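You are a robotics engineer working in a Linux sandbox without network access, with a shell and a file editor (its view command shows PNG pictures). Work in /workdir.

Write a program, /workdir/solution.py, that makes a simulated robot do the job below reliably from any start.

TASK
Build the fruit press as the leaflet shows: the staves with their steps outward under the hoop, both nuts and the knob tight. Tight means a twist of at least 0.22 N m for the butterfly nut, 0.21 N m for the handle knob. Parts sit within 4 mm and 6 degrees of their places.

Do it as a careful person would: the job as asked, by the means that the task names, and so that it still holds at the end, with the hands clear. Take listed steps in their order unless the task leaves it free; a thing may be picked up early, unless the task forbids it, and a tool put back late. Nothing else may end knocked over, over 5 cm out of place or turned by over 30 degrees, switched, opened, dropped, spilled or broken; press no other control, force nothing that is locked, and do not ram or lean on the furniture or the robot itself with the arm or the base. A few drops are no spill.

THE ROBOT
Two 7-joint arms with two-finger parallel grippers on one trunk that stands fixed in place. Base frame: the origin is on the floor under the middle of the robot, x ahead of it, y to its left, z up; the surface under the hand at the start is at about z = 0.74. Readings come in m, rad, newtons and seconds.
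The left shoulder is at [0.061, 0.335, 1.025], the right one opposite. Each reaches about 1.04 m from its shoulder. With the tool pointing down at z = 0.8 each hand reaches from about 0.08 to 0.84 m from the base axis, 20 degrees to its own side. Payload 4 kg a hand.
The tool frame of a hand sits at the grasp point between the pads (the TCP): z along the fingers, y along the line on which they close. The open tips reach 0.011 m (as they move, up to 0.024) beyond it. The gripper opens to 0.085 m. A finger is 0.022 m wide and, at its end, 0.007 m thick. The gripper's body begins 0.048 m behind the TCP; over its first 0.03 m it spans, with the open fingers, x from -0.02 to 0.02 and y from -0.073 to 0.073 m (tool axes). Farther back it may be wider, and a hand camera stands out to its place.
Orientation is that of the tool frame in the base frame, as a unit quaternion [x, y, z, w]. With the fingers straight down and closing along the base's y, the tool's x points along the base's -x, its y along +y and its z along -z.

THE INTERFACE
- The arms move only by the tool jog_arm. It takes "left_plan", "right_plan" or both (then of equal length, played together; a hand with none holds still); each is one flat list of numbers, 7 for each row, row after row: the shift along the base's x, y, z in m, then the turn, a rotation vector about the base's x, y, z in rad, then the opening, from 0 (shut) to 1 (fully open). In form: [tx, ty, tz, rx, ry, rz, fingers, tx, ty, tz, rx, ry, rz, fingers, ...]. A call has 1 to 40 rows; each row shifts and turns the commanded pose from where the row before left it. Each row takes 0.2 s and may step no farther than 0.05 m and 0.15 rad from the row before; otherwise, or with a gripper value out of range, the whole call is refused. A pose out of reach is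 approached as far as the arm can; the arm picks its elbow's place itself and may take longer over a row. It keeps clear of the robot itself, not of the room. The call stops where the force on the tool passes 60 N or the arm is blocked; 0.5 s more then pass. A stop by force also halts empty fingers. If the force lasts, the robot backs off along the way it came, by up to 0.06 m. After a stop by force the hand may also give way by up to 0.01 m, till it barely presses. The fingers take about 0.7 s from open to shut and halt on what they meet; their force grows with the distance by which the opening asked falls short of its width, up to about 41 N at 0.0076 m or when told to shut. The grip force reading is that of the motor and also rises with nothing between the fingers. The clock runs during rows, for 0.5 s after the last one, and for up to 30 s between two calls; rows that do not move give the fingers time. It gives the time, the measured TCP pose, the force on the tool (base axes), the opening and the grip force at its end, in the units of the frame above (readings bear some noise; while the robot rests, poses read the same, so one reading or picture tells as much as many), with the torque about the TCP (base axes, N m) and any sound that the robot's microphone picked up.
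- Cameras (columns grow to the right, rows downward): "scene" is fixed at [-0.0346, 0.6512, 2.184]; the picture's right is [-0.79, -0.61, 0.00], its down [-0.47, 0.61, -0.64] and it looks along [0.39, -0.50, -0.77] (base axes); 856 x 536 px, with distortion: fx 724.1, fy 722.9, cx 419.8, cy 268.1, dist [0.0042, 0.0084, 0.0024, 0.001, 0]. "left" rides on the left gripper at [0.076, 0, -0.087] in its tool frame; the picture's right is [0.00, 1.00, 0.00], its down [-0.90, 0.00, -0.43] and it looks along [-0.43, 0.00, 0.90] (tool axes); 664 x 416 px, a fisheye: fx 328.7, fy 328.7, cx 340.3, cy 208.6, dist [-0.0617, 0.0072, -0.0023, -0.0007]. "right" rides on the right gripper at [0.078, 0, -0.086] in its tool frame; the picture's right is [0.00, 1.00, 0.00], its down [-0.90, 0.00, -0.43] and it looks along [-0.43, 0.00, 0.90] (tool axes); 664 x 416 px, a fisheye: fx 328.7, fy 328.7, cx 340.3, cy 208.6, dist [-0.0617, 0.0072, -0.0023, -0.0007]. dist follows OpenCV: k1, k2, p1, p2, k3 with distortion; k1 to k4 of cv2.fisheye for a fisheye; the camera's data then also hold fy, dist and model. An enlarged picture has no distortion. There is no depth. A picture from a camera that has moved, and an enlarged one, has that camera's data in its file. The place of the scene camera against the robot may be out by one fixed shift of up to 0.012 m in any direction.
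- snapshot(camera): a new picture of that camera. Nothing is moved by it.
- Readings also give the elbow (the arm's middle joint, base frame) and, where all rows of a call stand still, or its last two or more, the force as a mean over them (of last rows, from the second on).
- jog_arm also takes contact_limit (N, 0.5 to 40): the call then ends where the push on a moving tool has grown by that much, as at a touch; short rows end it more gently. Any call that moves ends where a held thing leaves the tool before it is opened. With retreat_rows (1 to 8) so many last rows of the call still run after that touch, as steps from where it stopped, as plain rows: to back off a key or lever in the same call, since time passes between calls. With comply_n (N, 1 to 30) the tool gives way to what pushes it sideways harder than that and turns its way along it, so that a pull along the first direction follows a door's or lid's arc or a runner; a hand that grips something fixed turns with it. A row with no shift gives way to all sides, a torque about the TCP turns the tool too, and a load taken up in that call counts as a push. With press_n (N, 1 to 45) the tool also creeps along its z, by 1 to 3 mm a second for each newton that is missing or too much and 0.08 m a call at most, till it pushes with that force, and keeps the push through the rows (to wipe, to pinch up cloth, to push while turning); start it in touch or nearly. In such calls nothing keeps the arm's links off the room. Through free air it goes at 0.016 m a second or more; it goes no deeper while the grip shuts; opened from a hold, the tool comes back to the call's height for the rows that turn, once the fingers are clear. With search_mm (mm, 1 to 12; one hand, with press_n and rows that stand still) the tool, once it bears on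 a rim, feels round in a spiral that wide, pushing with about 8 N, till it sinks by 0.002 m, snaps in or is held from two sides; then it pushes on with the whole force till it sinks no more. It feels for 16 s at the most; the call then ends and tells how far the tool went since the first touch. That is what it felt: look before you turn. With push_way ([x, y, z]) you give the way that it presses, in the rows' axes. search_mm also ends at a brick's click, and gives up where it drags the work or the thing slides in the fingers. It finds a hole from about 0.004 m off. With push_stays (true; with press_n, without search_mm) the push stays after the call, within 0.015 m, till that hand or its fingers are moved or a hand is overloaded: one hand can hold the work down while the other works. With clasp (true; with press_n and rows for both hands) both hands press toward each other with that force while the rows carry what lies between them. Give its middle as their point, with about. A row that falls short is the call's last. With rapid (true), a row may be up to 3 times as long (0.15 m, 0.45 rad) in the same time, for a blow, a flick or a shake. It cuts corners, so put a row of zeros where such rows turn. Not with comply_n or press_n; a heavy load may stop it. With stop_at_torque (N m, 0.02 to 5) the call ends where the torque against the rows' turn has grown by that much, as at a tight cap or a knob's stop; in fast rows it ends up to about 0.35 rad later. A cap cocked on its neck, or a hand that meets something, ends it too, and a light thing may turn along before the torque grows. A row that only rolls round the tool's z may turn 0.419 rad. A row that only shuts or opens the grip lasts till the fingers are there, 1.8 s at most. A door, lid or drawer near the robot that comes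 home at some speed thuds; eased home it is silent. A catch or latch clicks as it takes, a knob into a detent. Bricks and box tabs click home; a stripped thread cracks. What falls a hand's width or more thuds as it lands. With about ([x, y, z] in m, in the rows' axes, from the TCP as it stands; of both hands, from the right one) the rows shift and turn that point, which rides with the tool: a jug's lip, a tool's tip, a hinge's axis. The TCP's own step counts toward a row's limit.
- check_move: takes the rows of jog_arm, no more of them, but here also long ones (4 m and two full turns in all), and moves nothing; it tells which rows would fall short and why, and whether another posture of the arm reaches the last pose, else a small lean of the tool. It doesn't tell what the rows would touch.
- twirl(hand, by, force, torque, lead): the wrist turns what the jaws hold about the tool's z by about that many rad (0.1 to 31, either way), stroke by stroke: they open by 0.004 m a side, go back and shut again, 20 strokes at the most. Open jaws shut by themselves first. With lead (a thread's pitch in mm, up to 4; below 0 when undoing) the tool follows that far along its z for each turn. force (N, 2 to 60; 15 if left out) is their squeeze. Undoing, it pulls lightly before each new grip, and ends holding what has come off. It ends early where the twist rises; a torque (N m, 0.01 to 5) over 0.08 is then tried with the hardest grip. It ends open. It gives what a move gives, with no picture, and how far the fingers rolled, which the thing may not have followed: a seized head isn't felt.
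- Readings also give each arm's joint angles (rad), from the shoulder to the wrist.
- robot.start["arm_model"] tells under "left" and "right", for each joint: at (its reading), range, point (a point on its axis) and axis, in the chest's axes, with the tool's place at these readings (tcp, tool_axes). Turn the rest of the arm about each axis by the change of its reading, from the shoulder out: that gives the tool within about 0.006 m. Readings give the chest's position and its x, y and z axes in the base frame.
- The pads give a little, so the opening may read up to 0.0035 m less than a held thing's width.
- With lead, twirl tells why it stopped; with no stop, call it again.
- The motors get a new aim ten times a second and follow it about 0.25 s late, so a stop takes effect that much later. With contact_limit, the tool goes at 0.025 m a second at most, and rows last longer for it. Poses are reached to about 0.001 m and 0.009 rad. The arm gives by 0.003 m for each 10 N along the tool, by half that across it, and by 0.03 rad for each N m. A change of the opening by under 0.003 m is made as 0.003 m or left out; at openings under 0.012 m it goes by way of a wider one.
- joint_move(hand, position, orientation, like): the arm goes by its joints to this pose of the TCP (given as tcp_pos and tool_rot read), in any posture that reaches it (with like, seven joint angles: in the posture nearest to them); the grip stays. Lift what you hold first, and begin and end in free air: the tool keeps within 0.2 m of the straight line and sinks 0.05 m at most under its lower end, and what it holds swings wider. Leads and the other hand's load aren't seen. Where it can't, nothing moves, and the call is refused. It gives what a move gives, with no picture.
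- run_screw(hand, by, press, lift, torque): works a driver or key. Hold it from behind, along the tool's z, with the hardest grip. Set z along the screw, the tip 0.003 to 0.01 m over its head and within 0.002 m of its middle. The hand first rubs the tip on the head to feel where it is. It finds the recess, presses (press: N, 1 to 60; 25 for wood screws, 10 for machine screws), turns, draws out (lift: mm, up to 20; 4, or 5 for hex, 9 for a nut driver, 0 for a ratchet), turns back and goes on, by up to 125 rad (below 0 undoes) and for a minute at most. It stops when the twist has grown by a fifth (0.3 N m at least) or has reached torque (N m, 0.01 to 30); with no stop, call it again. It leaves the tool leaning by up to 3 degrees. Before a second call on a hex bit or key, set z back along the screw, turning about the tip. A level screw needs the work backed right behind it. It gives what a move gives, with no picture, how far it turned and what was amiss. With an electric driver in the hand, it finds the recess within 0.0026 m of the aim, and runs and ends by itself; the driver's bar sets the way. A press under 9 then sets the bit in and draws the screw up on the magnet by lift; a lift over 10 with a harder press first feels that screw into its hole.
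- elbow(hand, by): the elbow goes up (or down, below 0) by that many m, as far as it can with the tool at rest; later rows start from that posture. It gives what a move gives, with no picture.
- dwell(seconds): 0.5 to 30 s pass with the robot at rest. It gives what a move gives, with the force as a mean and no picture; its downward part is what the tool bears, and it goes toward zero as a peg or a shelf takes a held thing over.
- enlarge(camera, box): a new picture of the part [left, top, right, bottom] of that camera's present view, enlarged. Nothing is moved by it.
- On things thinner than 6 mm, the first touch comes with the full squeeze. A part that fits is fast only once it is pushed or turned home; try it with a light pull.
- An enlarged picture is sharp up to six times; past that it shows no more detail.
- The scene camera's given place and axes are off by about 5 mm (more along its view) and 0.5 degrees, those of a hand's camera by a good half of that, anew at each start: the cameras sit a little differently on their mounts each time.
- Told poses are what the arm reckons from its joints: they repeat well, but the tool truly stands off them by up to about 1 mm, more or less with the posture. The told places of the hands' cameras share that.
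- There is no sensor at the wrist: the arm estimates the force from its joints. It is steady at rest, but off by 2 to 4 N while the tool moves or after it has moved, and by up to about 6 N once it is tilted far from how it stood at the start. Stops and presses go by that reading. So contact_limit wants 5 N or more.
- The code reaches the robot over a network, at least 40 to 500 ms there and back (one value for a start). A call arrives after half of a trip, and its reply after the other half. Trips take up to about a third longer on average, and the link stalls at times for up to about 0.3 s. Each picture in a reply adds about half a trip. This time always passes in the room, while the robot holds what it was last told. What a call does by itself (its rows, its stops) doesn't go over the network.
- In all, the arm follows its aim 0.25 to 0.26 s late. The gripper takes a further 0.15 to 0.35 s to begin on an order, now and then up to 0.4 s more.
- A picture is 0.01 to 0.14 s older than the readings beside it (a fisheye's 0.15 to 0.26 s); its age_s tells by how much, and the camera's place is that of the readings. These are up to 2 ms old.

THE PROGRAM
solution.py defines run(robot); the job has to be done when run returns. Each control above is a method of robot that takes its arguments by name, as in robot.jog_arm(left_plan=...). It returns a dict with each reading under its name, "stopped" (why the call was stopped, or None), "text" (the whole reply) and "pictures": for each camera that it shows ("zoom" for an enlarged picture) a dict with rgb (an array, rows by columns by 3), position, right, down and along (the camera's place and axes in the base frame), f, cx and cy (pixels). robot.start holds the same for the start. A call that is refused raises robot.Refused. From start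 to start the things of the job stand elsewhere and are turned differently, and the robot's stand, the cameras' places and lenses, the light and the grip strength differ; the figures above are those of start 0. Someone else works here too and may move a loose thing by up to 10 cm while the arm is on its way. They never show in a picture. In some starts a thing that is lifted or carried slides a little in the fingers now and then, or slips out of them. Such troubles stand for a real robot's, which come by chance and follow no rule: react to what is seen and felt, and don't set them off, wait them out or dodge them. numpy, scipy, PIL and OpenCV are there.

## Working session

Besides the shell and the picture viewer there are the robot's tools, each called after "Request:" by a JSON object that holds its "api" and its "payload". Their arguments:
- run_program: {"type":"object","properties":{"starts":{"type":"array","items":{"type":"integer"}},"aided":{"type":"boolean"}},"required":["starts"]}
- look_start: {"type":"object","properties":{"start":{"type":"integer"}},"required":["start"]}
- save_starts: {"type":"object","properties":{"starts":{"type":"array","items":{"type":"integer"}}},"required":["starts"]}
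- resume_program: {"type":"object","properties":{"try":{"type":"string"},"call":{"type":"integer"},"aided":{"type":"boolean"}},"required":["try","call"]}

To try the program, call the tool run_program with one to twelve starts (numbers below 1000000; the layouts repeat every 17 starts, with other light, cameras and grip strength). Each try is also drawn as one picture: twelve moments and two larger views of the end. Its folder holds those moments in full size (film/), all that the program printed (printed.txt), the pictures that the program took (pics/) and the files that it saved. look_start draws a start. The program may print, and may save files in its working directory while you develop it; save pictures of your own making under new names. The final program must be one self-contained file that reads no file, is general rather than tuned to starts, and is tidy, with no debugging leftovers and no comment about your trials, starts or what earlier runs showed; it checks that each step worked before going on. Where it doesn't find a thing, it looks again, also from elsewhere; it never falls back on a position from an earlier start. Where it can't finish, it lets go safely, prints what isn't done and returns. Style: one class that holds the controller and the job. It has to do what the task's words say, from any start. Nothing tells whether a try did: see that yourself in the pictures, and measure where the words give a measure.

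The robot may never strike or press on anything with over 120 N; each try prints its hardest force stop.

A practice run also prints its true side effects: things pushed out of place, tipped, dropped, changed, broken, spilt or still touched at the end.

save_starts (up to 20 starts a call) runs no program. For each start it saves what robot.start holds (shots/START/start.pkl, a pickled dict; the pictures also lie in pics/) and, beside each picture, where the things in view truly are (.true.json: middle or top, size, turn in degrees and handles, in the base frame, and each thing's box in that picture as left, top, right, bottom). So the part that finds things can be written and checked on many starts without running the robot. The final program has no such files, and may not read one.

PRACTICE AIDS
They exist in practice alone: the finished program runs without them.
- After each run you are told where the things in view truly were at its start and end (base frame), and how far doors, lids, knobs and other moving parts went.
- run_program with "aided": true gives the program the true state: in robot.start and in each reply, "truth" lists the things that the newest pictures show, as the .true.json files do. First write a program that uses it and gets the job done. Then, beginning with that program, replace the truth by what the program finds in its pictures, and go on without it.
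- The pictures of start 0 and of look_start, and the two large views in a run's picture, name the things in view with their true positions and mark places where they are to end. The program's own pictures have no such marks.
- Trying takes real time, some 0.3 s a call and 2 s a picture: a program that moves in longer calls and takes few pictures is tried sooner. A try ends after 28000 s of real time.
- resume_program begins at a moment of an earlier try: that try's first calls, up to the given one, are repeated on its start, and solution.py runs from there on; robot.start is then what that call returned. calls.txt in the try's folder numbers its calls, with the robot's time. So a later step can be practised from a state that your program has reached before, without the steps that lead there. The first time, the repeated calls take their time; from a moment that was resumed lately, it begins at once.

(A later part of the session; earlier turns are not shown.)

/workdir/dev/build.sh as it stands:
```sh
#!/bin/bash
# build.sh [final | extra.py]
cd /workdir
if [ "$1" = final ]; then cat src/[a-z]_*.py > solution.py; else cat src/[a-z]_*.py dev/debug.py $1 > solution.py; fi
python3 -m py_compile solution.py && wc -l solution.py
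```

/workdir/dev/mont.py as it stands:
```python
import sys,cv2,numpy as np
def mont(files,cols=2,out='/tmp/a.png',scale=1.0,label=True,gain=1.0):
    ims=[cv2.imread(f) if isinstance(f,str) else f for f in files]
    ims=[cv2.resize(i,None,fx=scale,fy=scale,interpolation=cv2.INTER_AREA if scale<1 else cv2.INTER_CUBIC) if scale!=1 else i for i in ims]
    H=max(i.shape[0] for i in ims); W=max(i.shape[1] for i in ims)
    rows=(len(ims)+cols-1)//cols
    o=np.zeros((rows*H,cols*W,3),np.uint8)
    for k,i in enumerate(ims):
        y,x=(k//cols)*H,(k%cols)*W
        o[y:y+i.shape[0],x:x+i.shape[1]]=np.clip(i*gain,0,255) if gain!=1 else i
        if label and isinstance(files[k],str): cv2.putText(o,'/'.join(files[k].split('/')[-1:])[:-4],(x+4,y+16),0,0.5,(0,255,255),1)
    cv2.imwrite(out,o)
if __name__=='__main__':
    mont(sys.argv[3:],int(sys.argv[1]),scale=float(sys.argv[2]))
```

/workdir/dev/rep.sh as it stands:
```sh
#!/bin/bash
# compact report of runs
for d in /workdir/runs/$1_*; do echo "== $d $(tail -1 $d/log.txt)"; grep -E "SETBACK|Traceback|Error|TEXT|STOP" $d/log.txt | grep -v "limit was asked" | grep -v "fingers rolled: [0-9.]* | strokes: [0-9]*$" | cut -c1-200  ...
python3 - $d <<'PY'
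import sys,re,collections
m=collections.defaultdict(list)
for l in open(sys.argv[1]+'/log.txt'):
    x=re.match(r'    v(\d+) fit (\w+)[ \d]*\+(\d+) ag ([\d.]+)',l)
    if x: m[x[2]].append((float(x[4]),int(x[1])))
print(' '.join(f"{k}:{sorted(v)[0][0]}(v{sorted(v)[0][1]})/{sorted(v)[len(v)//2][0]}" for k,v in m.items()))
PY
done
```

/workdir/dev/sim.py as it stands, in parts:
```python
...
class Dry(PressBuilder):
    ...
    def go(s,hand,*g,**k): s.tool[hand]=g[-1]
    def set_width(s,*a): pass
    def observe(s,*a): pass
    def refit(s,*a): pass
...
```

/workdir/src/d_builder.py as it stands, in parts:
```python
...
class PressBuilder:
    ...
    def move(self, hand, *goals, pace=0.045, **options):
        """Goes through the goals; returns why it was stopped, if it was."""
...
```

```bash
cd /workdir && python3 - <<'EOF'
s=open('dev/sim.py').read()
s=s.replace("    def set_width(s,*a): pass\n","    def move(s,hand,*g,**k): s.tool[hand]=g[-1]\n    def set_width(s,*a): pass\n")
open('dev/sim.py','w').write(s)
EOF
cd dev && nproc && cat off.py && for s in 0 1 2 3 4 5 6 7 8 9 10 11 12 13 14 15 16; do echo $s; done | timeout 560 xargs -P 4 -n 1 python3 sim.py 2>&1 | grep -v "press is built" | cut -c1-260
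```

```text
2
import sys,pickle,time,glob
exec(''.join(open(f).read() for f in sorted(glob.glob('/workdir/src/[a-c]_*.py'))))
from mont import mont
from layouts import truth
def pic(path):
    p=pickle.load(open(path+'.pkl','rb')); p['rgb']=cv2.imread(path+'.png')[:,:,::-1]; return p
def view_of(path,mount=NOMINAL_MOUNT):
    p=pic(path); v=make_view(p,mount,p.get('width',FULL_WIDTH)); v.rgb=p['rgb']; return v
def draw(v,sets,scale=1):
    im=cv2.resize(np.ascontiguousarray(v.rgb[:,:,::-1]),None,fx=scale,fy=scale)
    for (b,bl),col in zip(sets,[(0,255,0),(255,255,0),(255,0,255)]*9):
        for u in project(v,visible_edges(v,b,bl)[0]): cv2.circle(im,tuple(np.round(((u+.5)*scale-.5)*16).astype(int)),10,col,-1,cv2.LINE_AA,4)
    return im
PADS=pads_model()
def calib(d):
    mount=NOMINAL_MOUNT
    for names,lim in((('f',),(.007,.007,.007,.008,.008,.008)),(('f','fa','fb'),(.002,.002,.002,.01,.01,.01))):
        vs=[view_of(d+n,mount) for n in names]
        for v in vs: v.camera=mount
        m,sc=fit_edges(vs,[(PADS,np.eye(4))],lambda v:[],mount,lim); mount=inv(m)@mount
    return mount,sc
def load(run,n):
    """view n of a dev run, with .things {name:(parent,place,where)}"""
    d=sorted(glob.glob(f'/workdir/runs/{run:03d}_*'))[0] if isinstance(run,int) else run
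    p=pickle.load(open(f'{d}/v{n:03d}.pkl','rb')); p['rgb']=cv2.imread(f'{d}/v{n:03d}.jpg')[:,:,::-1]
    v=make_view(p,p['mount'],p['width']); v.rgb=p['rgb']; v.things=p['things']; v.hand=p['hand']; v.mount=p['mount']; return v
np.set_printoptions(suppress=True,linewidth=200,precision=2)
0 edge 0.39  [hoop r ->[0.48 0.1 ]] <drag [-0.18  0.08] L0.609 R0.510> sR25 sR25 sR18 sR12 sL sL sL sL sL [stave 10 l ->[0.63 0.31]] sL hR bR nR nR hR kR 5.3
2 edge 0.39  <drag [-0.07  0.07] L0.598 R0.564> sL12 sL sL sL sL sL sL sL sL sL hR bR nR [nut 2 l ->[ 0.51 -0.17]] nR hR kR 6.0
1 edge 0.40  [handle r ->[ 0.52 -0.26]] <drag [-0.16  0.05] L0.612 R0.529> sL25 sL18 sL12 sL6 sL sL sL sL sL sL hL bR nR nR hR kR 6.6
3 edge 0.34  [nut 2 r ->[0.4  0.01]] <drag [-0.13  0.03] L0.612 R0.486> sL6 sL sL sL sL sL sL sL sR sL hR bR nL nR hR kR 6.7
5 edge 0.34  sL sL sL sL sL sL sL sL sL sL hR bR nR nL hR kR 4.6
4 edge 0.36  <drag [-0.12  0.  ] L0.510 R0.584> sL6 sL sL sL sL sL sL sL sL sL hR bR nR nL hR25 kR 6.0
7 edge 0.41  <drag [-0.04 -0.01] L0.610 R0.581> sL sL sL sL sL sL sL sL sL sL hR bR nL nR hR kR 5.4
6 edge 0.42  <drag [-0.09  0.  ] L0.615 R0.585> sL sL sL sL sL sL sL sL sL sL hL bR nR nR hR kR 5.5
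9 edge 0.33  sL sL sL sL sL sL sL sL sL sL hR bR nR nL hR kR 5.2
10 edge 0.37  <drag [-0.07  0.03] L0.615 R0.614> sL sL sL sL sL sL sL sL sL sL hL bR12 nR nR hR kR 5.6
8 edge 0.34  <drag [-0.05  0.04] L0.610 R0.482> sL sL sL sL sL sL sL sL sR sR hR bR nR [nut 1 r ->[ 0.52 -0.41]] nR hR kR 7.8
11 edge 0.33  <drag [-0.14  0.04] L0.573 R0.491> sL sL sL sL sL sL sL sL sL sL hR bR nL nR hL kR 7.8
12 edge 0.34  <drag [-0.1  -0.04] L0.576 R0.573> sL sL sL sL sL sL sL sL sL sL hR bR nL nL hR kR 5.8
13 edge 0.43  [handle r ->[ 0.52 -0.2 ]] [nut 1 r ->[0.49 0.1 ]] <drag [-0.11 -0.05] L0.607 R0.569> sL sL sL sL sL sL sL sL sL sL hL bR nR nR hR kR 6.7
14 edge 0.33  sL sL sL sL sL sL sL sR sR sL hL bR nR [nut 1 r ->[ 0.51 -0.23]] nR hR kR 6.8
15 edge 0.38  <drag [-0.07 -0.01] L0.604 R0.572> sL sL sL sL sL sL sL sL sL sL hL bR nR nR hR kR 5.1
16 edge 0.33  sL sL sL sL sL sL sL sL sL sL hR bR nR nR hR kR 2.9
```

```bash
cd /workdir && dev/build.sh
```

```text
1562 solution.py
```

Request:
{"api": "run_program", "payload": {"starts": [9,45,0,13]}}

```text
start 9: the program ran to its end; ended at 1642 s after 568 calls; force stops 0; side effects: none; picture: runs/024_start9/film.png
truly, at the start (base frame, m): press basin middle [0.489, -0.012, 0.829], turned -98.0 degrees; stave middle [0.529, 0.337, 0.796], turned 91.0 degrees; stave middle [0.529, 0.301, 0.796], turned 91.0 degrees; stave middle [0.53, 0.265, 0.796], turned 91.0 degrees; stave middle [0.531, 0.229, 0.796], turned 91.0 degrees; stave middle [0.532, 0.193, 0.796], turned 91.0 degrees; stave middle [0.701, 0.324, 0.796], turned 78.0 degrees; stave middle [0.694, 0.289, 0.796], turned 78.0 degrees; stave middle [0.686, 0.254, 0.796], turned 78.0 degrees; stave middle [0.679, 0.219, 0.796], turned 78.0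 degrees; stave middle [0.671, 0.184, 0.796], turned 78.0 degrees; hoop middle [0.413, 0.252, 0.748], turned 169.0 degrees; press beam middle [0.728, -0.322, 0.796], turned -149.0 degrees; press handle middle [0.665, -0.022, 0.746], turned -119.0 degrees; butterfly nut middle [0.481, -0.255, 0.75], turned -37.0 degrees; butterfly nut middle [0.447, -0.197, 0.75], turned -146.0 degrees
truly, at the end (base frame, m): press basin middle [0.489, -0.012, 0.829], turned -98.0 degrees; stave middle [0.465, 0.025, 0.8], turned 46.0 degrees; stave middle [0.559, -0.022, 0.8], turned -98.0 degrees; stave middle [0.553, 0.012, 0.8], turned -62.0 degrees; stave middle [0.544, -0.053, 0.8], turned -134.0 degrees; stave middle [0.528, 0.036, 0.8], turned -26.0 degrees; stave middle [0.48, -0.064, 0.8], turned 153.0 degrees; stave middle [0.455, -0.04, 0.8], turned 117.0 degrees; stave middle [0.513, -0.069, 0.8], turned -170.0 degrees; stave middle [0.449, -0.006, 0.8], turned 81.0 degrees; stave middle [0.495, 0.04, 0.8], turned 10.0 degrees; hoop middle [0.504, -0.015, 0.837], turned 82.0 degrees; press beam middle [0.504, -0.015, 0.896], turned 82.0 degrees; press handle middle [0.504, -0.015, 0.935], turned 81.0 degrees; butterfly nut middle [0.518, 0.083, 0.912], turned -81.0 degrees; butterfly nut middle [0.49, -0.111, 0.912], turned -172.0 degrees
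Setback: the stave 6 left the fingers.
Setback: the hoop is not home.
Setback: the hoop is not home.
Setback: the beam left the fingers.
The press is built.

start 45: the program ran to its end; ended at 1406 s after 457 calls; force stops 0; side effects: none; picture: runs/024_start45/film.png
truly, at the start (base frame, m): press basin middle [0.627, -0.104, 0.829], turned 94.0 degrees; stave middle [0.567, 0.21, 0.796], turned 93.0 degrees; stave middle [0.569, 0.174, 0.796], turned 93.0 degrees; stave middle [0.57, 0.138, 0.796], turned 93.0 degrees; stave middle [0.572, 0.102, 0.796], turned 93.0 degrees; stave middle [0.574, 0.066, 0.796], turned 93.0 degrees; stave middle [0.689, 0.272, 0.796], turned 73.0 degrees; stave middle [0.678, 0.238, 0.796], turned 73.0 degrees; stave middle [0.668, 0.203, 0.796], turned 73.0 degrees; stave middle [0.658, 0.169, 0.796], turned 73.0 degrees; stave middle [0.648, 0.134, 0.796], turned 73.0 degrees; hoop middle [0.432, 0.207, 0.748], turned -82.0 degrees; press beam middle [0.547, -0.454, 0.796], turned 57.0 degrees; press handle middle [0.423, -0.244, 0.746], turned 88.0 degrees; butterfly nut middle [0.38, -0.148, 0.75], turned 168.0 degrees; butterfly nut middle [0.738, -0.333, 0.75], turned -96.0 degrees
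truly, at the end (base frame, m): press basin middle [0.492, -0.068, 0.829], turned 94.0 degrees; stave middle [0.498, -0.121, 0.8], turned -158.0 degrees; stave middle [0.49, -0.015, 0.8], turned -14.0 degrees; stave middle [0.519, -0.033, 0.8], turned -50.0 degrees; stave middle [0.532, -0.065, 0.8], turned -86.0 degrees; stave middle [0.524, -0.098, 0.8], turned -121.0 degrees; stave middle [0.435, -0.105, 0.8], turned 130.0 degrees; stave middle [0.464, -0.123, 0.8], turned 166.0 degrees; stave middle [0.422, -0.074, 0.8], turned 95.0 degrees; stave middle [0.43, -0.04, 0.8], turned 58.0 degrees; stave middle [0.456, -0.018, 0.8], turned 22.0 degrees; hoop middle [0.478, -0.068, 0.837], turned -85.0 degrees; press beam middle [0.477, -0.068, 0.896], turned 95.0 degrees; press handle middle [0.478, -0.069, 0.935], turned 94.0 degrees; butterfly nut middle [0.485, -0.167, 0.912], turned 78.0 degrees; butterfly nut middle [0.47, 0.028, 0.912], turned -84.0 degrees
The press is built.

start 0: the program ran to its end; ended at 1126 s after 520 calls; force stops 0; side effects: none; picture: runs/024_start0/film.png
truly, at the start (base frame, m): press basin middle [0.688, -0.178, 0.829], turned 15.0 degrees; stave middle [0.64, 0.198, 0.796], turned 92.0 degrees; stave middle [0.641, 0.162, 0.796], turned 92.0 degrees; stave middle [0.643, 0.126, 0.796], turned 92.0 degrees; stave middle [0.644, 0.09, 0.796], turned 92.0 degrees; stave middle [0.645, 0.054, 0.796], turned 92.0 degrees; stave middle [0.759, 0.131, 0.796], turned 68.0 degrees; stave middle [0.746, 0.097, 0.796], turned 68.0 degrees; stave middle [0.732, 0.064, 0.796], turned 68.0 degrees; stave middle [0.719, 0.031, 0.796], turned 68.0 degrees; stave middle [0.705, -0.003, 0.796], turned 68.0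 degrees; hoop middle [0.491, 0.076, 0.748], turned 110.0 degrees; press beam middle [0.738, -0.487, 0.796], turned 110.0 degrees; press handle middle [0.547, -0.416, 0.746], turned 138.0 degrees; butterfly nut middle [0.503, -0.245, 0.75], turned -18.0 degrees; butterfly nut middle [0.604, -0.573, 0.75], turned -132.0 degrees
truly, at the end (base frame, m): press basin middle [0.549, -0.093, 0.829], turned 19.0 degrees; stave middle [0.489, -0.08, 0.8], turned 92.0 degrees; stave middle [0.501, -0.111, 0.8], turned 127.0 degrees; stave middle [0.599, -0.077, 0.8], turned -89.0 degrees; stave middle [0.529, -0.13, 0.8], turned 163.0 degrees; stave middle [0.562, -0.13, 0.8], turned -161.0 degrees; stave middle [0.59, -0.11, 0.8], turned -125.0 degrees; stave middle [0.561, -0.024, 0.8], turned -17.0 degrees; stave middle [0.588, -0.044, 0.8], turned -53.0 degrees; stave middle [0.526, -0.026, 0.8], turned 19.0 degrees; stave middle [0.498, -0.047, 0.8], turned 55.0 degrees; hoop middle [0.546, -0.076, 0.837], turned 18.0 degrees; press beam middle [0.448, -0.491, 0.796], turned -88.0 degrees; press handle middle [0.547, -0.416, 0.746], turned 138.0 degrees; butterfly nut middle [0.503, -0.245, 0.75], turned -18.0 degrees; butterfly nut middle [0.604, -0.573, 0.75], turned -132.0 degrees
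Setback: the stave 3 left the fingers.
Setback: the basin is not where it was.
Setback: the left hand fell short.
Setback: the left hand fell short.
Setback: the left hand fell short.
Setback: the left hand fell short.
Setback: the left hand fell short.
Setback: the left hand fell short.
Setback: the left hand fell short.
Not done: the beam, the butterfly nuts, the handle, the knob.

start 13: the program ran to its end; ended at 1422 s after 477 calls; force stops 0; side effects: none; picture: runs/024_start13/film.png
truly, at the start (base frame, m): press basin middle [0.656, 0.001, 0.829], turned 8.0 degrees; stave middle [0.69, 0.355, 0.796], turned 73.0 degrees; stave middle [0.68, 0.321, 0.796], turned 73.0 degrees; stave middle [0.669, 0.286, 0.796], turned 73.0 degrees; stave middle [0.659, 0.252, 0.796], turned 73.0 degrees; stave middle [0.649, 0.217, 0.796], turned 73.0 degrees; stave middle [0.753, 0.318, 0.796], turned 88.0 degrees; stave middle [0.752, 0.282, 0.796], turned 88.0 degrees; stave middle [0.75, 0.246, 0.796], turned 88.0 degrees; stave middle [0.748, 0.21, 0.796], turned 88.0 degrees; stave middle [0.747, 0.174, 0.796], turned 88.0 degrees; hoop middle [0.524, 0.303, 0.748], turned -160.0 degrees; press beam middle [0.779, -0.317, 0.796], turned 104.0 degrees; press handle middle [0.477, -0.103, 0.746], turned -113.0 degrees; butterfly nut middle [0.485, 0.034, 0.75], turned 124.0 degrees; butterfly nut middle [0.664, -0.193, 0.75], turned 22.0 degrees
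truly, at the end (base frame, m): press basin middle [0.557, -0.043, 0.829], turned 2.0 degrees; stave middle [0.526, -0.073, 0.8], turned 146.0 degrees; stave middle [0.505, -0.046, 0.8], turned 110.0 degrees; stave middle [0.559, -0.083, 0.8], turned -178.0 degrees; stave middle [0.591, -0.071, 0.8], turned -142.0 degrees; stave middle [0.61, -0.043, 0.8], turned -106.0 degrees; stave middle [0.522, 0.016, 0.8], turned 38.0 degrees; stave middle [0.503, -0.012, 0.8], turned 74.0 degrees; stave middle [0.609, -0.008, 0.8], turned -70.0 degrees; stave middle [0.555, 0.028, 0.8], turned 2.0 degrees; stave middle [0.588, 0.019, 0.8], turned -34.0 degrees; hoop middle [0.557, -0.027, 0.837], turned -178.0 degrees; press beam middle [0.556, -0.027, 0.896], turned 2.0 degrees; press handle middle [0.556, -0.027, 0.935], turned -178.0 degrees; butterfly nut middle [0.654, -0.024, 0.912], turned 94.0 degrees; butterfly nut middle [0.459, -0.031, 0.912], turned 95.0 degrees
The press is built.
```

```bash
cd /workdir; dev/rep.sh 024 30 | cut -c1-260
```

```text
== /workdir/runs/024_start0 real 1785 {'jog_arm': 1435.5, 'enlarge': 150.8, 'snapshot': 99.2}
#128 t245 jog_a r n3 {'press_n': 14, 'search_mm': 5, 'push_way': [0, 0, -1]} [0.4609, -0.0645, 0.8552] F [0.0, -1.4, 3.9] w 0.0064 q7 0.155 el 1.38 STOP in row 3 (right hand): it sank and bears again,
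      TEXT right joints allow a turn about the tool's z of: [4.538, -3.665] | the right tool went since the first touch: [-0.0026, 0.0012, -0.0175] | stopped in row 3 (right hand): it sank and bears a
#177 t336 jog_a l n20  [0.6445, 0.1267, 1.0067] F [1.4, -1.0, 0.7] w 0.0 q7 1.093 el 1.31 STOP in row 5 (left hand): the held thing left the tool; the commanded pose is now the 
    SETBACK the stave 3 left the fingers
#350 t690 jog_a r n3 {'press_n': 14, 'search_mm': 5, 'push_way': [0, 0, -1]} [0.5359, -0.0841, 0.9322] F [0.4, 0.1, 2.1] w 0.032 q7 -0.408 el 1.33 STOP in row 3 (right hand): it sank and bears again, 
      TEXT right joints allow a turn about the tool's z of: [3.491, -3.84] | the right tool went since the first touch: [0.0005, -0.001, -0.0121] | stopped in row 3 (right hand): it sank and bears aga
    SETBACK the basin is not where it was
    SETBACK the left hand fell short
    SETBACK the left hand fell short
    SETBACK the left hand fell short
    SETBACK the left hand fell short
    SETBACK the left hand fell short
    SETBACK the left hand fell short
    SETBACK the left hand fell short
s1.3 s1.1 s1.5 s17.7 s0.2 s1.3 s0.9 s1.8 s1.2 s0.5 s1.4 h0.9 b37.5 b27.7 
hoop:0.66(v13)/0.97 basin:0.32(v108)/0.8 rack:0.82(v23)/0.9 stave:0.34(v40)/0.72 beam:0.18(v107)/0.81
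== /workdir/runs/024_start13 real 2737 {'jog_arm': 1034.9, 'enlarge': 157.7, 'snapshot': 8.3, 'twirl': 1494.9}
#296 t578 jog_a r n3 {'press_n': 14, 'search_mm': 5, 'push_way': [0, 0, -1]} [0.5835, -0.026, 0.9082] F [0.0, -2.4, -0.3] w 0.032 q7 -0.571 el 1.3 STOP in row 3 (right hand): it sank and bears again, 
      TEXT right joints allow a turn about the tool's z of: [2.793, -4.014] | the right tool went since the first touch: [-0.0006, -0.0007, -0.0348] | stopped in row 3 (right hand): it sank and bears 
#351 t835 twirl r n0 {'by': 3.1, 'force': 15, 'torque': 0.45, 'lead': 1.25} [0.4583, -0.031, 0.9317] F [-0.4, -0.9, -0.9] w 0.0256 q7 0.548 el 1.38 STOP t at the wrist rose to the torque asked for
      TEXT fingers rolled: 1.431 | strokes: 2 | stopped: the twist at the wrist rose to the torque asked for
#356 t853 twirl r n0 {'by': 3.1, 'force': 15, 'torque': 0.45, 'lead': 1.25} [0.4585, -0.0305, 0.9312] F [0.2, -2.5, -0.5] w 0.0248 q7 0.426 el 1.38 STOP t at the wrist rose to the torque asked for
      TEXT fingers rolled: 0.384 | strokes: 2 | stopped: the twist at the wrist rose to the torque asked for
#399 t1108 twirl r n0 {'by': 3.1, 'force': 15, 'torque': 0.45, 'lead': 1.25} [0.6545, -0.0242, 0.9329] F [-0.1, -2.5, -0.8] w 0.0245 q7 0.829 el 1.25 STOP t at the wrist rose to the torque asked for
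      TEXT fingers rolled: 1.03 | strokes: 2 | stopped: the twist at the wrist rose to the torque asked for
#404 t1126 twirl r n0 {'by': 3.1, 'force': 15, 'torque': 0.45, 'lead': 1.25} [0.6542, -0.0239, 0.9317] F [-0.6, -1.5, -1.2] w 0.0248 q7 0.693 el 1.25 STOP t at the wrist rose to the torque asked for
      TEXT fingers rolled: 0.384 | strokes: 2 | stopped: the twist at the wrist rose to the torque asked for
#466 t1392 twirl r n0 {'by': 12.566370614359172, 'force': 15, 'torque': 0.45, 'lead': 1.25} [0.5563, -0.0267, 0.9666] F [-0.1, -3.0, -0.2] w 0.0436 q7 0.456 el 1.34 STOP t at the wrist rose to the tor
      TEXT fingers rolled: 0.175 | strokes: 2 | stopped: the twist at the wrist rose to the torque asked for
#471 t1410 twirl r n0 {'by': 12.566370614359172, 'force': 15, 'torque': 0.45, 'lead': 1.25} [0.5561, -0.0271, 0.9679] F [-0.1, -2.3, -1.1] w 0.0428 q7 0.963 el 1.34 STOP t at the wrist rose to the tor
      TEXT fingers rolled: 0.017 | strokes: 2 | stopped: the twist at the wrist rose to the torque asked for
s0.7 s1.4 s1.5 s0.6 s1.3 s0.9 s0.4 s0.9 s4.6 s0.9 h0.8 b34.0 b-0.3 n7.5 n7.4 h0.2 k7.7 
handle:0.73(v122)/0.85 nut:0.43(v96)/0.72 basin:0.5(v97)/0.74 rack:0.88(v43)/0.93 stave:0.4(v68)/0.74 hoop:0.96(v81)/0.98 beam:0.46(v88)/0.62 knob:0.86(v124)/0.92
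== /workdir/runs/024_start45 real 2752 {'jog_arm': 1014.9, 'enlarge': 144.2, 'snapshot': 9.2, 'twirl': 1543.0}
#311 t770 twirl r n0 {'by': 3.1, 'force': 15, 'torque': 0.45, 'lead': 1.25} [0.4847, -0.1668, 0.9331] F [-1.0, -0.3, -0.6] w 0.0252 q7 0.616 el 1.4 STOP t at the wrist rose to the torque asked for
      TEXT fingers rolled: 1.431 | strokes: 2 | stopped: the twist at the wrist rose to the torque asked for
#316 t789 twirl r n0 {'by': 3.1, 'force': 15, 'torque': 0.45, 'lead': 1.25} [0.4846, -0.1665, 0.9323] F [-1.0, 0.0, 0.0] w 0.0249 q7 0.49 el 1.4 STOP t at the wrist rose to the torque asked for
      TEXT fingers rolled: 0.367 | strokes: 2 | stopped: the twist at the wrist rose to the torque asked for
#321 t807 twirl r n0 {'by': 3.1, 'force': 15, 'torque': 0.45, 'lead': 1.25} [0.4844, -0.1664, 0.9325] F [-1.5, -0.6, 0.9] w 0.0249 q7 0.429 el 1.4 STOP t at the wrist rose to the torque asked for
      TEXT fingers rolled: 0.367 | strokes: 2 | stopped: the twist at the wrist rose to the torque asked for
#377 t1064 twirl r n0 {'by': 3.1, 'force': 15, 'torque': 0.45, 'lead': 1.25} [0.4695, 0.0283, 0.9329] F [-1.1, 1.0, -0.2] w 0.0255 q7 0.499 el 1.35 STOP t at the wrist rose to the torque asked for
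      TEXT fingers rolled: 1.449 | strokes: 2 | stopped: the twist at the wrist rose to the torque asked for
#382 t1083 twirl r n0 {'by': 3.1, 'force': 15, 'torque': 0.45, 'lead': 1.25} [0.4695, 0.0288, 0.932] F [-0.6, 0.8, 0.1] w 0.0249 q7 0.389 el 1.36 STOP t at the wrist rose to the torque asked for
      TEXT fingers rolled: 0.384 | strokes: 2 | stopped: the twist at the wrist rose to the torque asked for
#446 t1370 twirl r n0 {'by': 12.566370614359172, 'force': 15, 'torque': 0.45, 'lead': 1.25} [0.4772, -0.0679, 0.968] F [-0.7, 0.4, 0.7] w 0.0435 q7 0.536 el 1.39 STOP t at the wrist rose to the torque
      TEXT fingers rolled: 0.192 | strokes: 2 | stopped: the twist at the wrist rose to the torque asked for
#451 t1394 twirl r n0 {'by': 12.566370614359172, 'force': 15, 'torque': 0.45, 'lead': 1.25} [0.4772, -0.0686, 0.9667] F [-1.4, 1.1, -1.0] w 0.0441 q7 0.494 el 1.39 STOP t at the wrist rose to the torq
      TEXT fingers rolled: 1.065 | strokes: 3 | stopped: the twist at the wrist rose to the torque asked for
s1.1 s1.4 s0.8 s0.9 s1.0 s3.2 s0.8 s2.4 s0.9 s1.5 h0.5 b-0.7 n6.9 n6.3 h-0.4 k7.9 
basin:0.51(v93)/0.71 rack:0.65(v18)/0.89 stave:0.32(v18)/0.69 hoop:0.72(v73)/0.97 beam:0.79(v76)/0.87 nut:0.15(v94)/0.76 handle:0.8(v115)/0.84 knob:0.84(v121)/0.9
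== /workdir/runs/024_start9 real 3190 {'jog_arm': 1151.1, 'enlarge': 157.3, 'snapshot': 37.4, 'twirl': 1782.2}
    SETBACK the stave 6 left the fingers
#31 t69 jog_a l n1  [0.534, 0.1936, 0.8705] F [-0.1, -0.2, 0.8] w 0.0 q7 -1.967 el 1.37 STOP in row 1 (left hand): the held thing left the tool; the commanded pose is now the 
    SETBACK the hoop is not home
    SETBACK the hoop is not home
#336 t623 jog_a r n20  [0.7442, -0.3092, 0.9632] F [1.1, 0.8, -0.6] w 0.0 q7 0.49 el 1.21 STOP in row 4 (right hand): the held thing left the tool; the commanded pose is now the
    SETBACK the beam left the fingers
#423 t967 twirl r n0 {'by': 12.566370614359172, 'force': 15, 'torque': 0.45, 'lead': 1.25} [0.5182, 0.0829, 0.9342] F [1.1, 0.5, -0.8] w 0.0152 q7 -0.733 el 1.31 STOP  shut on nothing
      TEXT fingers rolled: 10.105 | strokes: 5 | stopped: the grip shut on nothing
#428 t1001 twirl r n0 {'by': 3.1, 'force': 15, 'torque': 0.45, 'lead': 1.25} [0.5182, 0.083, 0.9341] F [0.7, 0.7, 0.6] w 0.0254 q7 0.592 el 1.3 STOP t at the wrist rose to the torque asked for
      TEXT fingers rolled: 2.234 | strokes: 4 | stopped: the twist at the wrist rose to the torque asked for
#433 t1020 twirl r n0 {'by': 3.1, 'force': 15, 'torque': 0.45, 'lead': 1.25} [0.5181, 0.0826, 0.9313] F [1.1, -1.0, -0.7] w 0.025 q7 0.459 el 1.3 STOP t at the wrist rose to the torque asked for
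      TEXT fingers rolled: 0.384 | strokes: 2 | stopped: the twist at the wrist rose to the torque asked for
#490 t1291 twirl l n0 {'by': 3.1, 'force': 15, 'torque': 0.45, 'lead': 1.25} [0.4901, -0.1109, 0.9327] F [0.2, -0.9, 0.4] w 0.0257 q7 -0.628 el 1.31 STOP t at the wrist rose to the torque asked for
      TEXT fingers rolled: 1.449 | strokes: 2 | stopped: the twist at the wrist rose to the torque asked for
#495 t1309 twirl l n0 {'by': 3.1, 'force': 15, 'torque': 0.45, 'lead': 1.25} [0.4898, -0.111, 0.9308] F [0.1, -0.3, -0.7] w 0.0254 q7 -0.508 el 1.31 STOP t at the wrist rose to the torque asked for
      TEXT fingers rolled: 0.384 | strokes: 2 | stopped: the twist at the wrist rose to the torque asked for
#557 t1586 twirl r n0 {'by': 12.566370614359172, 'force': 15, 'torque': 0.45, 'lead': 1.25} [0.5036, -0.0157, 0.9667] F [-0.4, 0.7, -0.3] w 0.0449 q7 0.532 el 1.36 STOP t at the wrist rose to the torq
      TEXT fingers rolled: 0.925 | strokes: 2 | stopped: the twist at the wrist rose to the torque asked for
#562 t1633 twirl r n0 {'by': 12.566370614359172, 'force': 15, 'torque': 0.45, 'lead': 1.25} [0.5047, -0.0154, 0.9677] F [0.1, 1.3, -1.2] w 0.0441 q7 -0.6 el 1.37 STOP t at the wrist rose to the torque
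      TEXT fingers rolled: 5.236 | strokes: 5 | stopped: the twist at the wrist rose to the torque asked for
s4.1 s1.2 s1.4 s1.2 s0.6 s1.0 s1.7 s0.6 s2.0 s-0.1 h-3.6 h-0.1 h0.9 b-0.9 n6.6 n8.0 h0.1 k8.2 
rack:0.86(v43)/0.91 stave:0.34(v62)/0.67 basin:0.49(v171)/0.69 hoop:0.15(v80)/0.93 beam:0.36(v123)/0.83 nut:0.14(v136)/0.75 handle:0.7(v156)/0.79 knob:0.86(v162)/0.93
```

View /workdir/runs/024_start0/film.png

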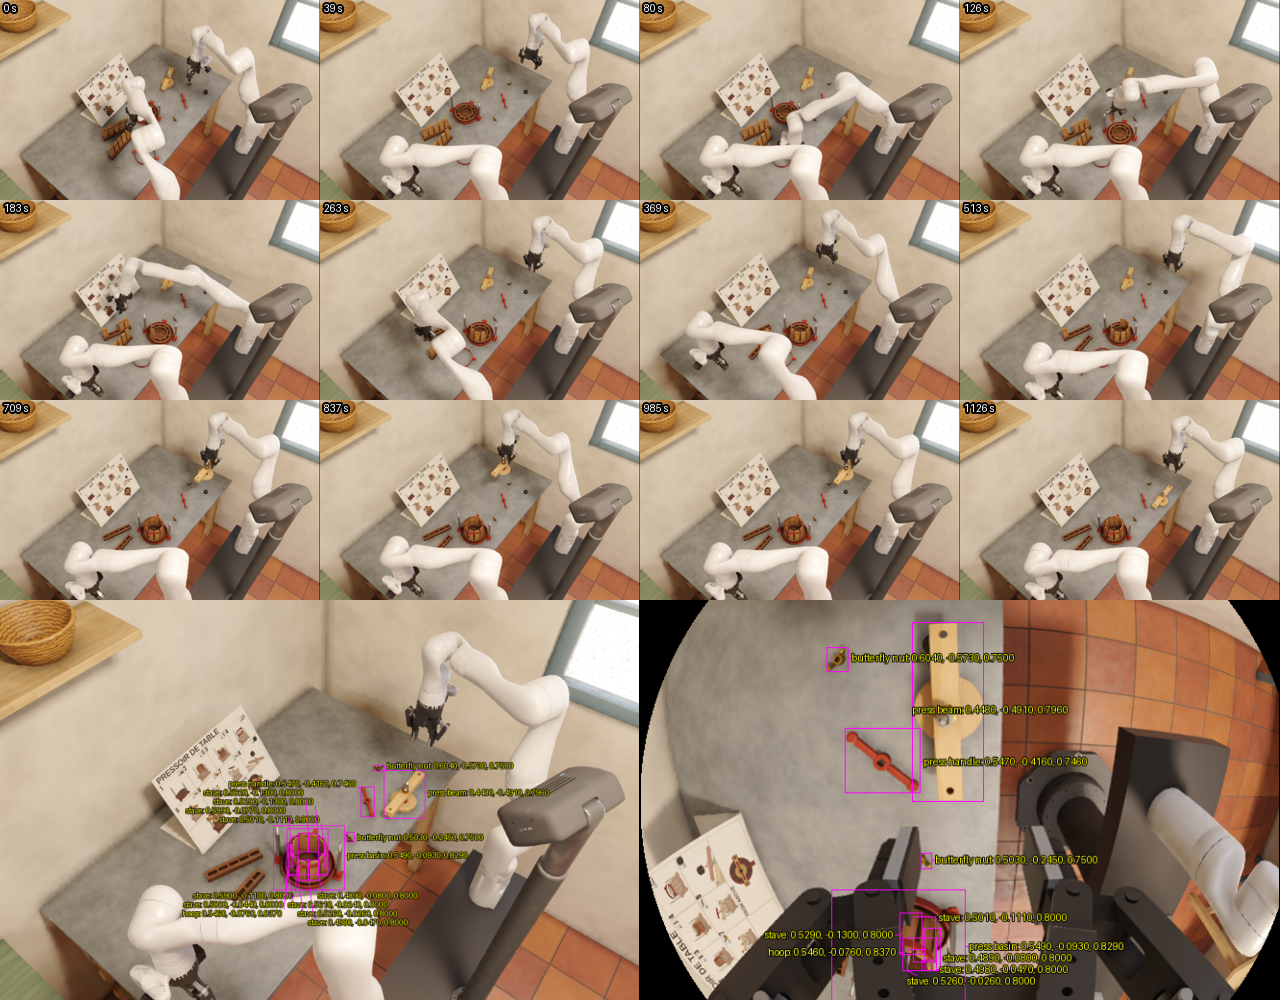

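```bash
cd /workdir/runs/024_start0 && awk '/FIT beam/{p=1} p' log.txt | cut -c1-190 | head -75
```

```text
    FIT beam right 0.51
#332 t653 jog_a l n28  [0.4201, 0.478, 1.0811] F [0.1, -1.0, 2.6] w 0.0252 q7 -1.073 el 1.44 
#333 t654 jog_a r n2  [0.4205, -0.479, 1.0821] F [1.6, -1.9, 1.1] w 0.04 q7 -1.477 el 1.42 
#334 t661 jog_a r n31  [0.7296, -0.4635, 0.9597] F [-0.6, -1.3, 1.0] w 0.05 q7 1.93 el 1.18 
    v102 fit beam+0 ag 0.86 n 783 d [ 2.1 -0.  -0.4 -0.4 -0.2 -1.9]
#336 t664 jog_a r n5  [0.7302, -0.463, 0.907] F [1.5, -1.8, 0.8] w 0.05 q7 1.84 el 1.17 
    v103 fit beam+0 ag 0.86 n 779 d [ 0.3 -0.1 -0.6 -0.2 -0.3  0.4]
#338 t666 jog_a r n6  [0.729, -0.4629, 0.8415] F [1.1, -2.0, 1.3] w 0.05 q7 1.752 el 1.14 
    v104 fit beam+0 ag 0.84 n 627 d [-0.3  0.3 -0.8 -0.1 -0.1  0.5]
#340 t669 jog_a r n3 {'contact_limit': 12} [0.729, -0.4631, 0.8061] F [1.3, -1.4, 0.2] w 0.05 q7 1.737 el 1.12 
#341 t671 jog_a r n1  [0.7292, -0.4628, 0.8064] F [2.4, -2.6, 2.4] w 0.032 q7 1.737 el 1.12 
#342 t672 jog_a r n2  [0.7289, -0.4628, 0.8239] F [1.7, -0.7, -3.5] w 0.032 q7 1.745 el 1.13 
#343 t678 jog_a r n23  [0.5333, -0.0837, 1.0021] F [2.3, -1.7, -0.7] w 0.032 q7 -0.429 el 1.36 
    v105 fit basin+11 ag 0.67 n 647 d [ 0.5 -1.  -0.   0.2  0.1  6.6]
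    v105 fit beam+0 ag 0.76 n 417 d [-0.9 -0.  -0.2  0.5 -0.6  0.5]
    v105 fit beam+0 ag 0.80 n 412 d [-1.  -0.  -0.4 -0.1 -4.7  0.6]
#345 t680 jog_a r n6  [0.5336, -0.0835, 0.9585] F [1.9, -2.0, -2.0] w 0.032 q7 -0.45 el 1.35 
    v106 fit basin+11 ag 0.66 n 779 d [ 0.   0.2 -0.1  0.2  0.2  0.5]
    v106 fit beam+0 ag 0.81 n 414 d [-0.1 -0.  -0.1 -0.9 -0.4  0.2]
    v106 fit beam+0 ag 0.83 n 414 d [-0.1 -0.  -0.2 -1.1 -2.6  0.3]
    align [-0.3  0.4  9.8 -2.7  3.8 -9.3]
#347 t682 jog_a r n2  [0.5333, -0.0843, 0.9483] F [0.8, -0.1, -3.6] w 0.032 q7 -0.438 el 1.35 
#348 t683 jog_a r n2  [0.5346, -0.0834, 0.9483] F [2.1, -1.6, -1.6] w 0.032 q7 -0.436 el 1.35 
#349 t685 jog_a r n15 {'contact_limit': 14} [0.5353, -0.0837, 0.9443] F [0.1, -2.0, 0.1] w 0.032 q7 -0.436 el 1.35 STOP in row 6 (right hand): limit was asked; the commanded pose now lies on
    gap beam 37.5
#350 t690 jog_a r n3 {'press_n': 14, 'search_mm': 5, 'push_way': [0, 0, -1]} [0.5359, -0.0841, 0.9322] F [0.4, 0.1, 2.1] w 0.032 q7 -0.408 el 1.33 STOP in row 3 (right hand): it sank and bea
      TEXT right joints allow a turn about the tool's z of: [3.491, -3.84] | the right tool went since the first touch: [0.0005, -0.001, -0.0121] | stopped in row 3 (right hand): it sank and
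    gap beam 27.7
#351 t691 jog_a r n2  [0.5347, -0.085, 0.9427] F [-2.5, -1.2, -26.8] w 0.032 q7 -0.4 el 1.33 
#352 t692 jog_a r n2  [0.5356, -0.0834, 0.961] F [-0.5, -1.8, -27.1] w 0.032 q7 -0.389 el 1.33 
    v107 fit basin+11 ag 0.36 n 946 d [ 0.1 -1.  -0.1  0.1  0.  -0.7]
    v107 fit beam+0 ag 0.18 n 417 d [ 0.3  0.   0.2  0.3  0.2 -1.7]
    v107 fit beam+0 ag 0.34 n 420 d [-2.2 -0.1  4.3  0.   4.5 -0. ]
    align [-5.   0.4 11.3  3.9 81.8 13.8]
#354 t694 jog_a r n2  [0.5376, -0.0834, 0.9607] F [1.8, -2.2, -0.6] w 0.032 q7 -0.428 el 1.35 
#355 t695 jog_a r n2  [0.5361, -0.0846, 0.9515] F [2.4, -1.7, 1.8] w 0.032 q7 -0.419 el 1.35 
    v108 fit basin+11 ag 0.32 n 898 d [ 1.6  1.1 -0.1 -0.   0.1  6.5]
    SETBACK the basin is not where it was
#357 t697 jog_a l n1  [0.4201, 0.4781, 1.0812] F [0.1, 0.6, 1.5] w 0.0252 q7 -1.073 el 1.44 
#358 t702 jog_a r n23  [0.481, -0.0996, 1.0786] F [1.0, 0.3, -3.1] w 0.032 q7 -2.159 el 1.41 
#360 t706 jog_a r n11  [0.6001, -0.3281, 1.0504] F [0.2, -0.4, -2.0] w 0.032 q7 -1.641 el 1.38 
#362 t709 jog_a r n11  [0.4496, -0.4987, 1.0803] F [0.5, -3.2, -4.4] w 0.032 q7 -1.187 el 1.43 
#364 t712 jog_a l n9  [0.4199, 0.4801, 1.0802] F [0.2, 0.4, 1.6] w 0.0252 q7 -1.079 el 1.44 
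#365 t717 jog_a l n21  [0.4804, 0.0502, 1.0796] F [0.6, -0.5, 2.3] w 0.0852 q7 -2.093 el 1.4 
#367 t722 jog_a l n18  [0.6001, 0.2695, 1.0502] F [-1.0, 0.4, 2.8] w 0.0852 q7 -1.597 el 1.38 
#369 t727 jog_a l n18  [0.4499, 0.4692, 1.0804] F [0.2, 0.5, 2.6] w 0.0852 q7 -1.148 el 1.43 
SEARCH knob views 109 114
#371 t736 jog_a l n37  [0.6174, 0.1756, 1.1599] F [-1.2, -0.6, 1.3] w 0.0852 q7 -0.532 el 1.32 
  took 14
    SETBACK the left hand fell short
#372 t737 jog_a l n1  [0.6173, 0.1758, 1.1601] F [-1.2, -0.6, 1.4] w 0.0852 q7 -0.532 el 1.32 
#373 t741 jog_a l n14  [0.4195, 0.48, 1.0797] F [0.2, 0.1, 1.9] w 0.0852 q7 -1.1 el 1.44 
#374 t746 jog_a l n22  [0.61, 0.0994, 1.0293] F [-0.2, 0.0, 0.3] w 0.0852 q7 -1.906 el 1.34 
#376 t751 jog_a l n19  [0.4206, 0.2503, 1.0601] F [0.5, 0.0, 2.2] w 0.0852 q7 -1.751 el 1.44 
#378 t756 jog_a l n19  [0.6, 0.4194, 1.0505] F [0.0, -0.7, 1.9] w 0.0852 q7 -1.3 el 1.37 
#380 t760 jog_a r n14  [0.6095, -0.1394, 1.0302] F [0.8, -2.9, -2.4] w 0.032 q7 -1.988 el 1.35 
#382 t764 jog_a r n11  [0.4204, -0.2988, 1.0608] F [1.1, -0.5, -3.7] w 0.032 q7 -1.686 el 1.44 
#384 t767 jog_a r n11  [0.6005, -0.4791, 1.0499] F [-0.3, -1.2, -3.7] w 0.032 q7 -1.34 el 1.37 
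SEARCH nut 1 views 115 120
#386 t781 jog_a l n36  [0.5105, -0.0451, 1.1291] F [-0.7, 0.8, 1.8] w 0.0852 q7 1.4 el 1.32 
#389 t786 jog_a l n17  [0.5431, -0.0092, 1.1311] F [-0.2, -0.3, 2.0] w 0.0852 q7 -0.031 el 1.32 
#392 t791 jog_a l n17  [0.5667, 0.0332, 1.131] F [-0.5, -0.4, -0.4] w 0.0852 q7 -1.482 el 1.32 
    ANYHOW nut 1 [ 0.555 -0.017  0.798] [0.43 0.43 0.42 0.4  0.38] [ 0.55  -0.019  0.785  2.423 -0.746  1.116]
#395 t801 jog_a l n30  [0.4613, -0.0971, 1.1307] F [0.4, 0.4, 1.2] w 0.0852 q7 1.396 el 1.32 
#398 t806 jog_a l n17  [0.4936, -0.0634, 1.1304] F [-0.3, 0.5, 1.8] w 0.0852 q7 -0.052 el 1.32 
#401 t811 jog_a l n17  [0.5239, -0.03, 1.1307] F [-0.4, -0.1, 1.8] w 0.0852 q7 -1.504 el 1.32 
    ANYHOW nut 1 [ 0.533 -0.1    0.75 ] [0.42 0.42 0.34 0.34 0.34] [ 0.497 -0.095  0.74  -0.    -0.    -0.328]
  took 80
SEARCH knob views 115 120
#404 t817 jog_a l n32  [0.5164, -0.0654, 1.1301] F [0.0, 1.2, 2.5] w 0.0852 q7 -1.33 el 1.3 
  took 9
    SETBACK the left hand fell short
#405 t818 jog_a l n1  [0.5167, -0.0651, 1.1294] F [-0.1, 0.5, 1.9] w 0.0852 q7 -1.33 el 1.29 
#406 t822 jog_a l n17  [0.4193, 0.4812, 1.0802] F [-0.1, -0.5, 1.2] w 0.0852 q7 -1.087 el 1.44 
#407 t828 jog_a l n21  [0.4804, 0.0497, 1.0803] F [0.3, 0.2, 1.2] w 0.0852 q7 -2.121 el 1.4 
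```

```bash
cd /workdir/runs && for s in 9 13 45; do echo == $s; awk '/FIT knob/{p=1} p' 024_start$s/log.txt | grep -E "twirl|TEXT|stud gap|fit knob" | sed -e "s/{'by.*1.25}//" | cut -c1-150 | tail -22; done; ls 024_start0 | grep -v "^[vo][0-9]"; sed -n 349,352p 024_start0/calls.txt | cut -c1-300
```

```text
== 9
#542 t1440 twirl r n0  [0.5042, -0.0152, 0.9724] F [-0.1, 1.1, -0.5] w 0.0445 q7 -1.944 el 1.37 
      TEXT fingers rolled: 12.566 | strokes: 5
    v168 fit knob+0 ag 0.93 n 214 d [-0.2 -0.1 -0.6  0.3 -0.7 74.4]
    stud gap 5.5 0 yaw -1.521
#547 t1501 twirl r n0  [0.504, -0.0152, 0.9698] F [0.4, 0.5, 0.0] w 0.0449 q7 -1.894 el 1.37 
      TEXT fingers rolled: 12.566 | strokes: 5
    v169 fit knob+0 ag 0.92 n 215 d [  0.1   0.   -0.6  -0.2   0.5 115.9]
    stud gap 2.9 0 yaw 1.739
#552 t1562 twirl r n0  [0.5047, -0.0148, 0.9681] F [0.2, 0.3, -0.5] w 0.0445 q7 -1.787 el 1.36 
      TEXT fingers rolled: 12.566 | strokes: 5
    v170 fit knob+0 ag 0.86 n 214 d [-0.  -0.  -1.4  0.2 -0.2 55.5]
    stud gap 0.4 0 yaw -1.354
#557 t1586 twirl r n0  [0.5036, -0.0157, 0.9667] F [-0.4, 0.7, -0.3] w 0.0449 q7 0.532 el 1.36 STOP t at the wrist rose to the torque asked for
      TEXT fingers rolled: 0.925 | strokes: 2 | stopped: the twist at the wrist rose to the torque asked for
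    v171 fit knob+0 ag 0.94 n 242 d [ -0.2   0.2   0.1  -1.   -1.  190.2]
    stud gap 0.5 1 yaw -1.242
#562 t1633 twirl r n0  [0.5047, -0.0154, 0.9677] F [0.1, 1.3, -1.2] w 0.0441 q7 -0.6 el 1.37 STOP t at the wrist rose to the torque asked for
      TEXT fingers rolled: 5.236 | strokes: 5 | stopped: the twist at the wrist rose to the torque asked for
    v172 fit knob+0 ag 0.93 n 214 d [  0.    0.   -1.3   0.3   0.3 -98. ]
    stud gap -0.0 2 yaw -2.812
    v173 fit knob+0 ag 0.97 n 211 d [-0.1 -0.1 -0.1  0.   3.1 -2. ]
real 3190 {'jog_arm': 1151.1, 'enlarge': 157.3, 'snapshot': 37.4, 'twirl': 1782.2}
== 13
#451 t1250 twirl r n0  [0.5565, -0.0269, 0.973] F [-0.9, -1.2, -0.5] w 0.0436 q7 -2.157 el 1.34 
      TEXT fingers rolled: 12.566 | strokes: 5
    v130 fit knob+0 ag 0.94 n 215 d [ 0.1  0.1 -1.5 -0.7  0.6 30.4]
    stud gap 4.6 0 yaw -2.574
#456 t1311 twirl r n0  [0.5559, -0.0265, 0.9693] F [-0.8, -3.4, -0.7] w 0.0436 q7 -2.136 el 1.34 
      TEXT fingers rolled: 12.566 | strokes: 5
    v131 fit knob+0 ag 0.89 n 218 d [-0.1 -0.  -0.4  0.4 -0.9 25.9]
    stud gap 2.0 0 yaw 0.586
#461 t1370 twirl r n0  [0.5562, -0.0267, 0.9672] F [1.0, -3.2, -1.7] w 0.0436 q7 -2.128 el 1.34 
      TEXT fingers rolled: 12.566 | strokes: 5
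    v132 fit knob+0 ag 0.92 n 215 d [ 0.1  0.  -0.8 -0.2  1.2 25.1]
    stud gap -0.5 0 yaw -2.54
#466 t1392 twirl r n0  [0.5563, -0.0267, 0.9666] F [-0.1, -3.0, -0.2] w 0.0436 q7 0.456 el 1.34 STOP t at the wrist rose to the torque asked for
      TEXT fingers rolled: 0.175 | strokes: 2 | stopped: the twist at the wrist rose to the torque asked for
    v133 fit knob+0 ag 0.88 n 215 d [ 0.2 -0.1  0.8 -0.3  1.  68.8]
    stud gap 0.8 1 yaw -2.781
#471 t1410 twirl r n0  [0.5561, -0.0271, 0.9679] F [-0.1, -2.3, -1.1] w 0.0428 q7 0.963 el 1.34 STOP t at the wrist rose to the torque asked for
      TEXT fingers rolled: 0.017 | strokes: 2 | stopped: the twist at the wrist rose to the torque asked for
    v134 fit knob+0 ag 0.92 n 216 d [  0.2   0.   -0.4  -0.9   0.8 -73.5]
    stud gap 0.4 2 yaw -2.883
    v135 fit knob+0 ag 0.95 n 213 d [-0.   0.2 -0.4 -5.   3.9  8.4]
real 2737 {'jog_arm': 1034.9, 'enlarge': 157.7, 'snapshot': 8.3, 'twirl': 1494.9}
== 45
#431 t1224 twirl r n0  [0.4773, -0.0689, 0.9725] F [-0.7, 0.9, -0.7] w 0.0435 q7 -2.061 el 1.39 
      TEXT fingers rolled: 12.566 | strokes: 5
    v123 fit knob+0 ag 0.95 n 215 d [ 0.1 -0.2 -0.2  1.   0.4 41.3]
    stud gap 5.4 0 yaw 2.149
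#436 t1285 twirl r n0  [0.477, -0.0687, 0.9701] F [-2.4, 0.4, 1.6] w 0.0435 q7 -1.97 el 1.38 
      TEXT fingers rolled: 12.566 | strokes: 5
    v124 fit knob+0 ag 0.88 n 216 d [-0.   0.2  0.4 -1.   0.1 40. ]
    stud gap 3.4 0 yaw -0.96
#441 t1347 twirl r n0  [0.4772, -0.0682, 0.9678] F [-2.0, 0.9, -0.1] w 0.0435 q7 -1.955 el 1.38 
      TEXT fingers rolled: 12.566 | strokes: 5
    v125 fit knob+0 ag 0.94 n 215 d [ 0.  -0.1 -0.   1.  -0.1 33.2]
    stud gap 0.7 0 yaw 2.213
#446 t1370 twirl r n0  [0.4772, -0.0679, 0.968] F [-0.7, 0.4, 0.7] w 0.0435 q7 0.536 el 1.39 STOP t at the wrist rose to the torque asked for
      TEXT fingers rolled: 0.192 | strokes: 2 | stopped: the twist at the wrist rose to the torque asked for
    v126 fit knob+0 ag 0.90 n 216 d [ 0.2 -0.2 -0.9  0.9  0.9 70.9]
    stud gap 0.0 1 yaw 1.899
#451 t1394 twirl r n0  [0.4772, -0.0686, 0.9667] F [-1.4, 1.1, -1.0] w 0.0441 q7 0.494 el 1.39 STOP t at the wrist rose to the torque asked for
      TEXT fingers rolled: 1.065 | strokes: 3 | stopped: the twist at the wrist rose to the torque asked for
    v127 fit knob+0 ag 0.91 n 216 d [ 0.3 -0.1 -0.   0.6  1.5 73.9]
    stud gap -0.0 2 yaw 1.356
    v128 fit knob+0 ag 0.95 n 211 d [ 0.  -0.1  0.  -4.  -1.3 -6.9]
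real 2752 {'jog_arm': 1014.9, 'enlarge': 144.2, 'snapshot': 9.2, 'twirl': 1543.0}
calls.txt
film
film.png
log.txt
pics
printed.txt
solution.py
states.pkl
349 685.2 s jog_arm
350 689.9 s jog_arm
351 691.1 s jog_arm
352 692.4 s jog_arm
```

```bash
cd /workdir && python3 dev/mont.py 3 0.65 runs/024_start0/o106.jpg runs/024_start0/o107.jpg runs/024_start0/o108.jpg
```

```text
(no output)
```

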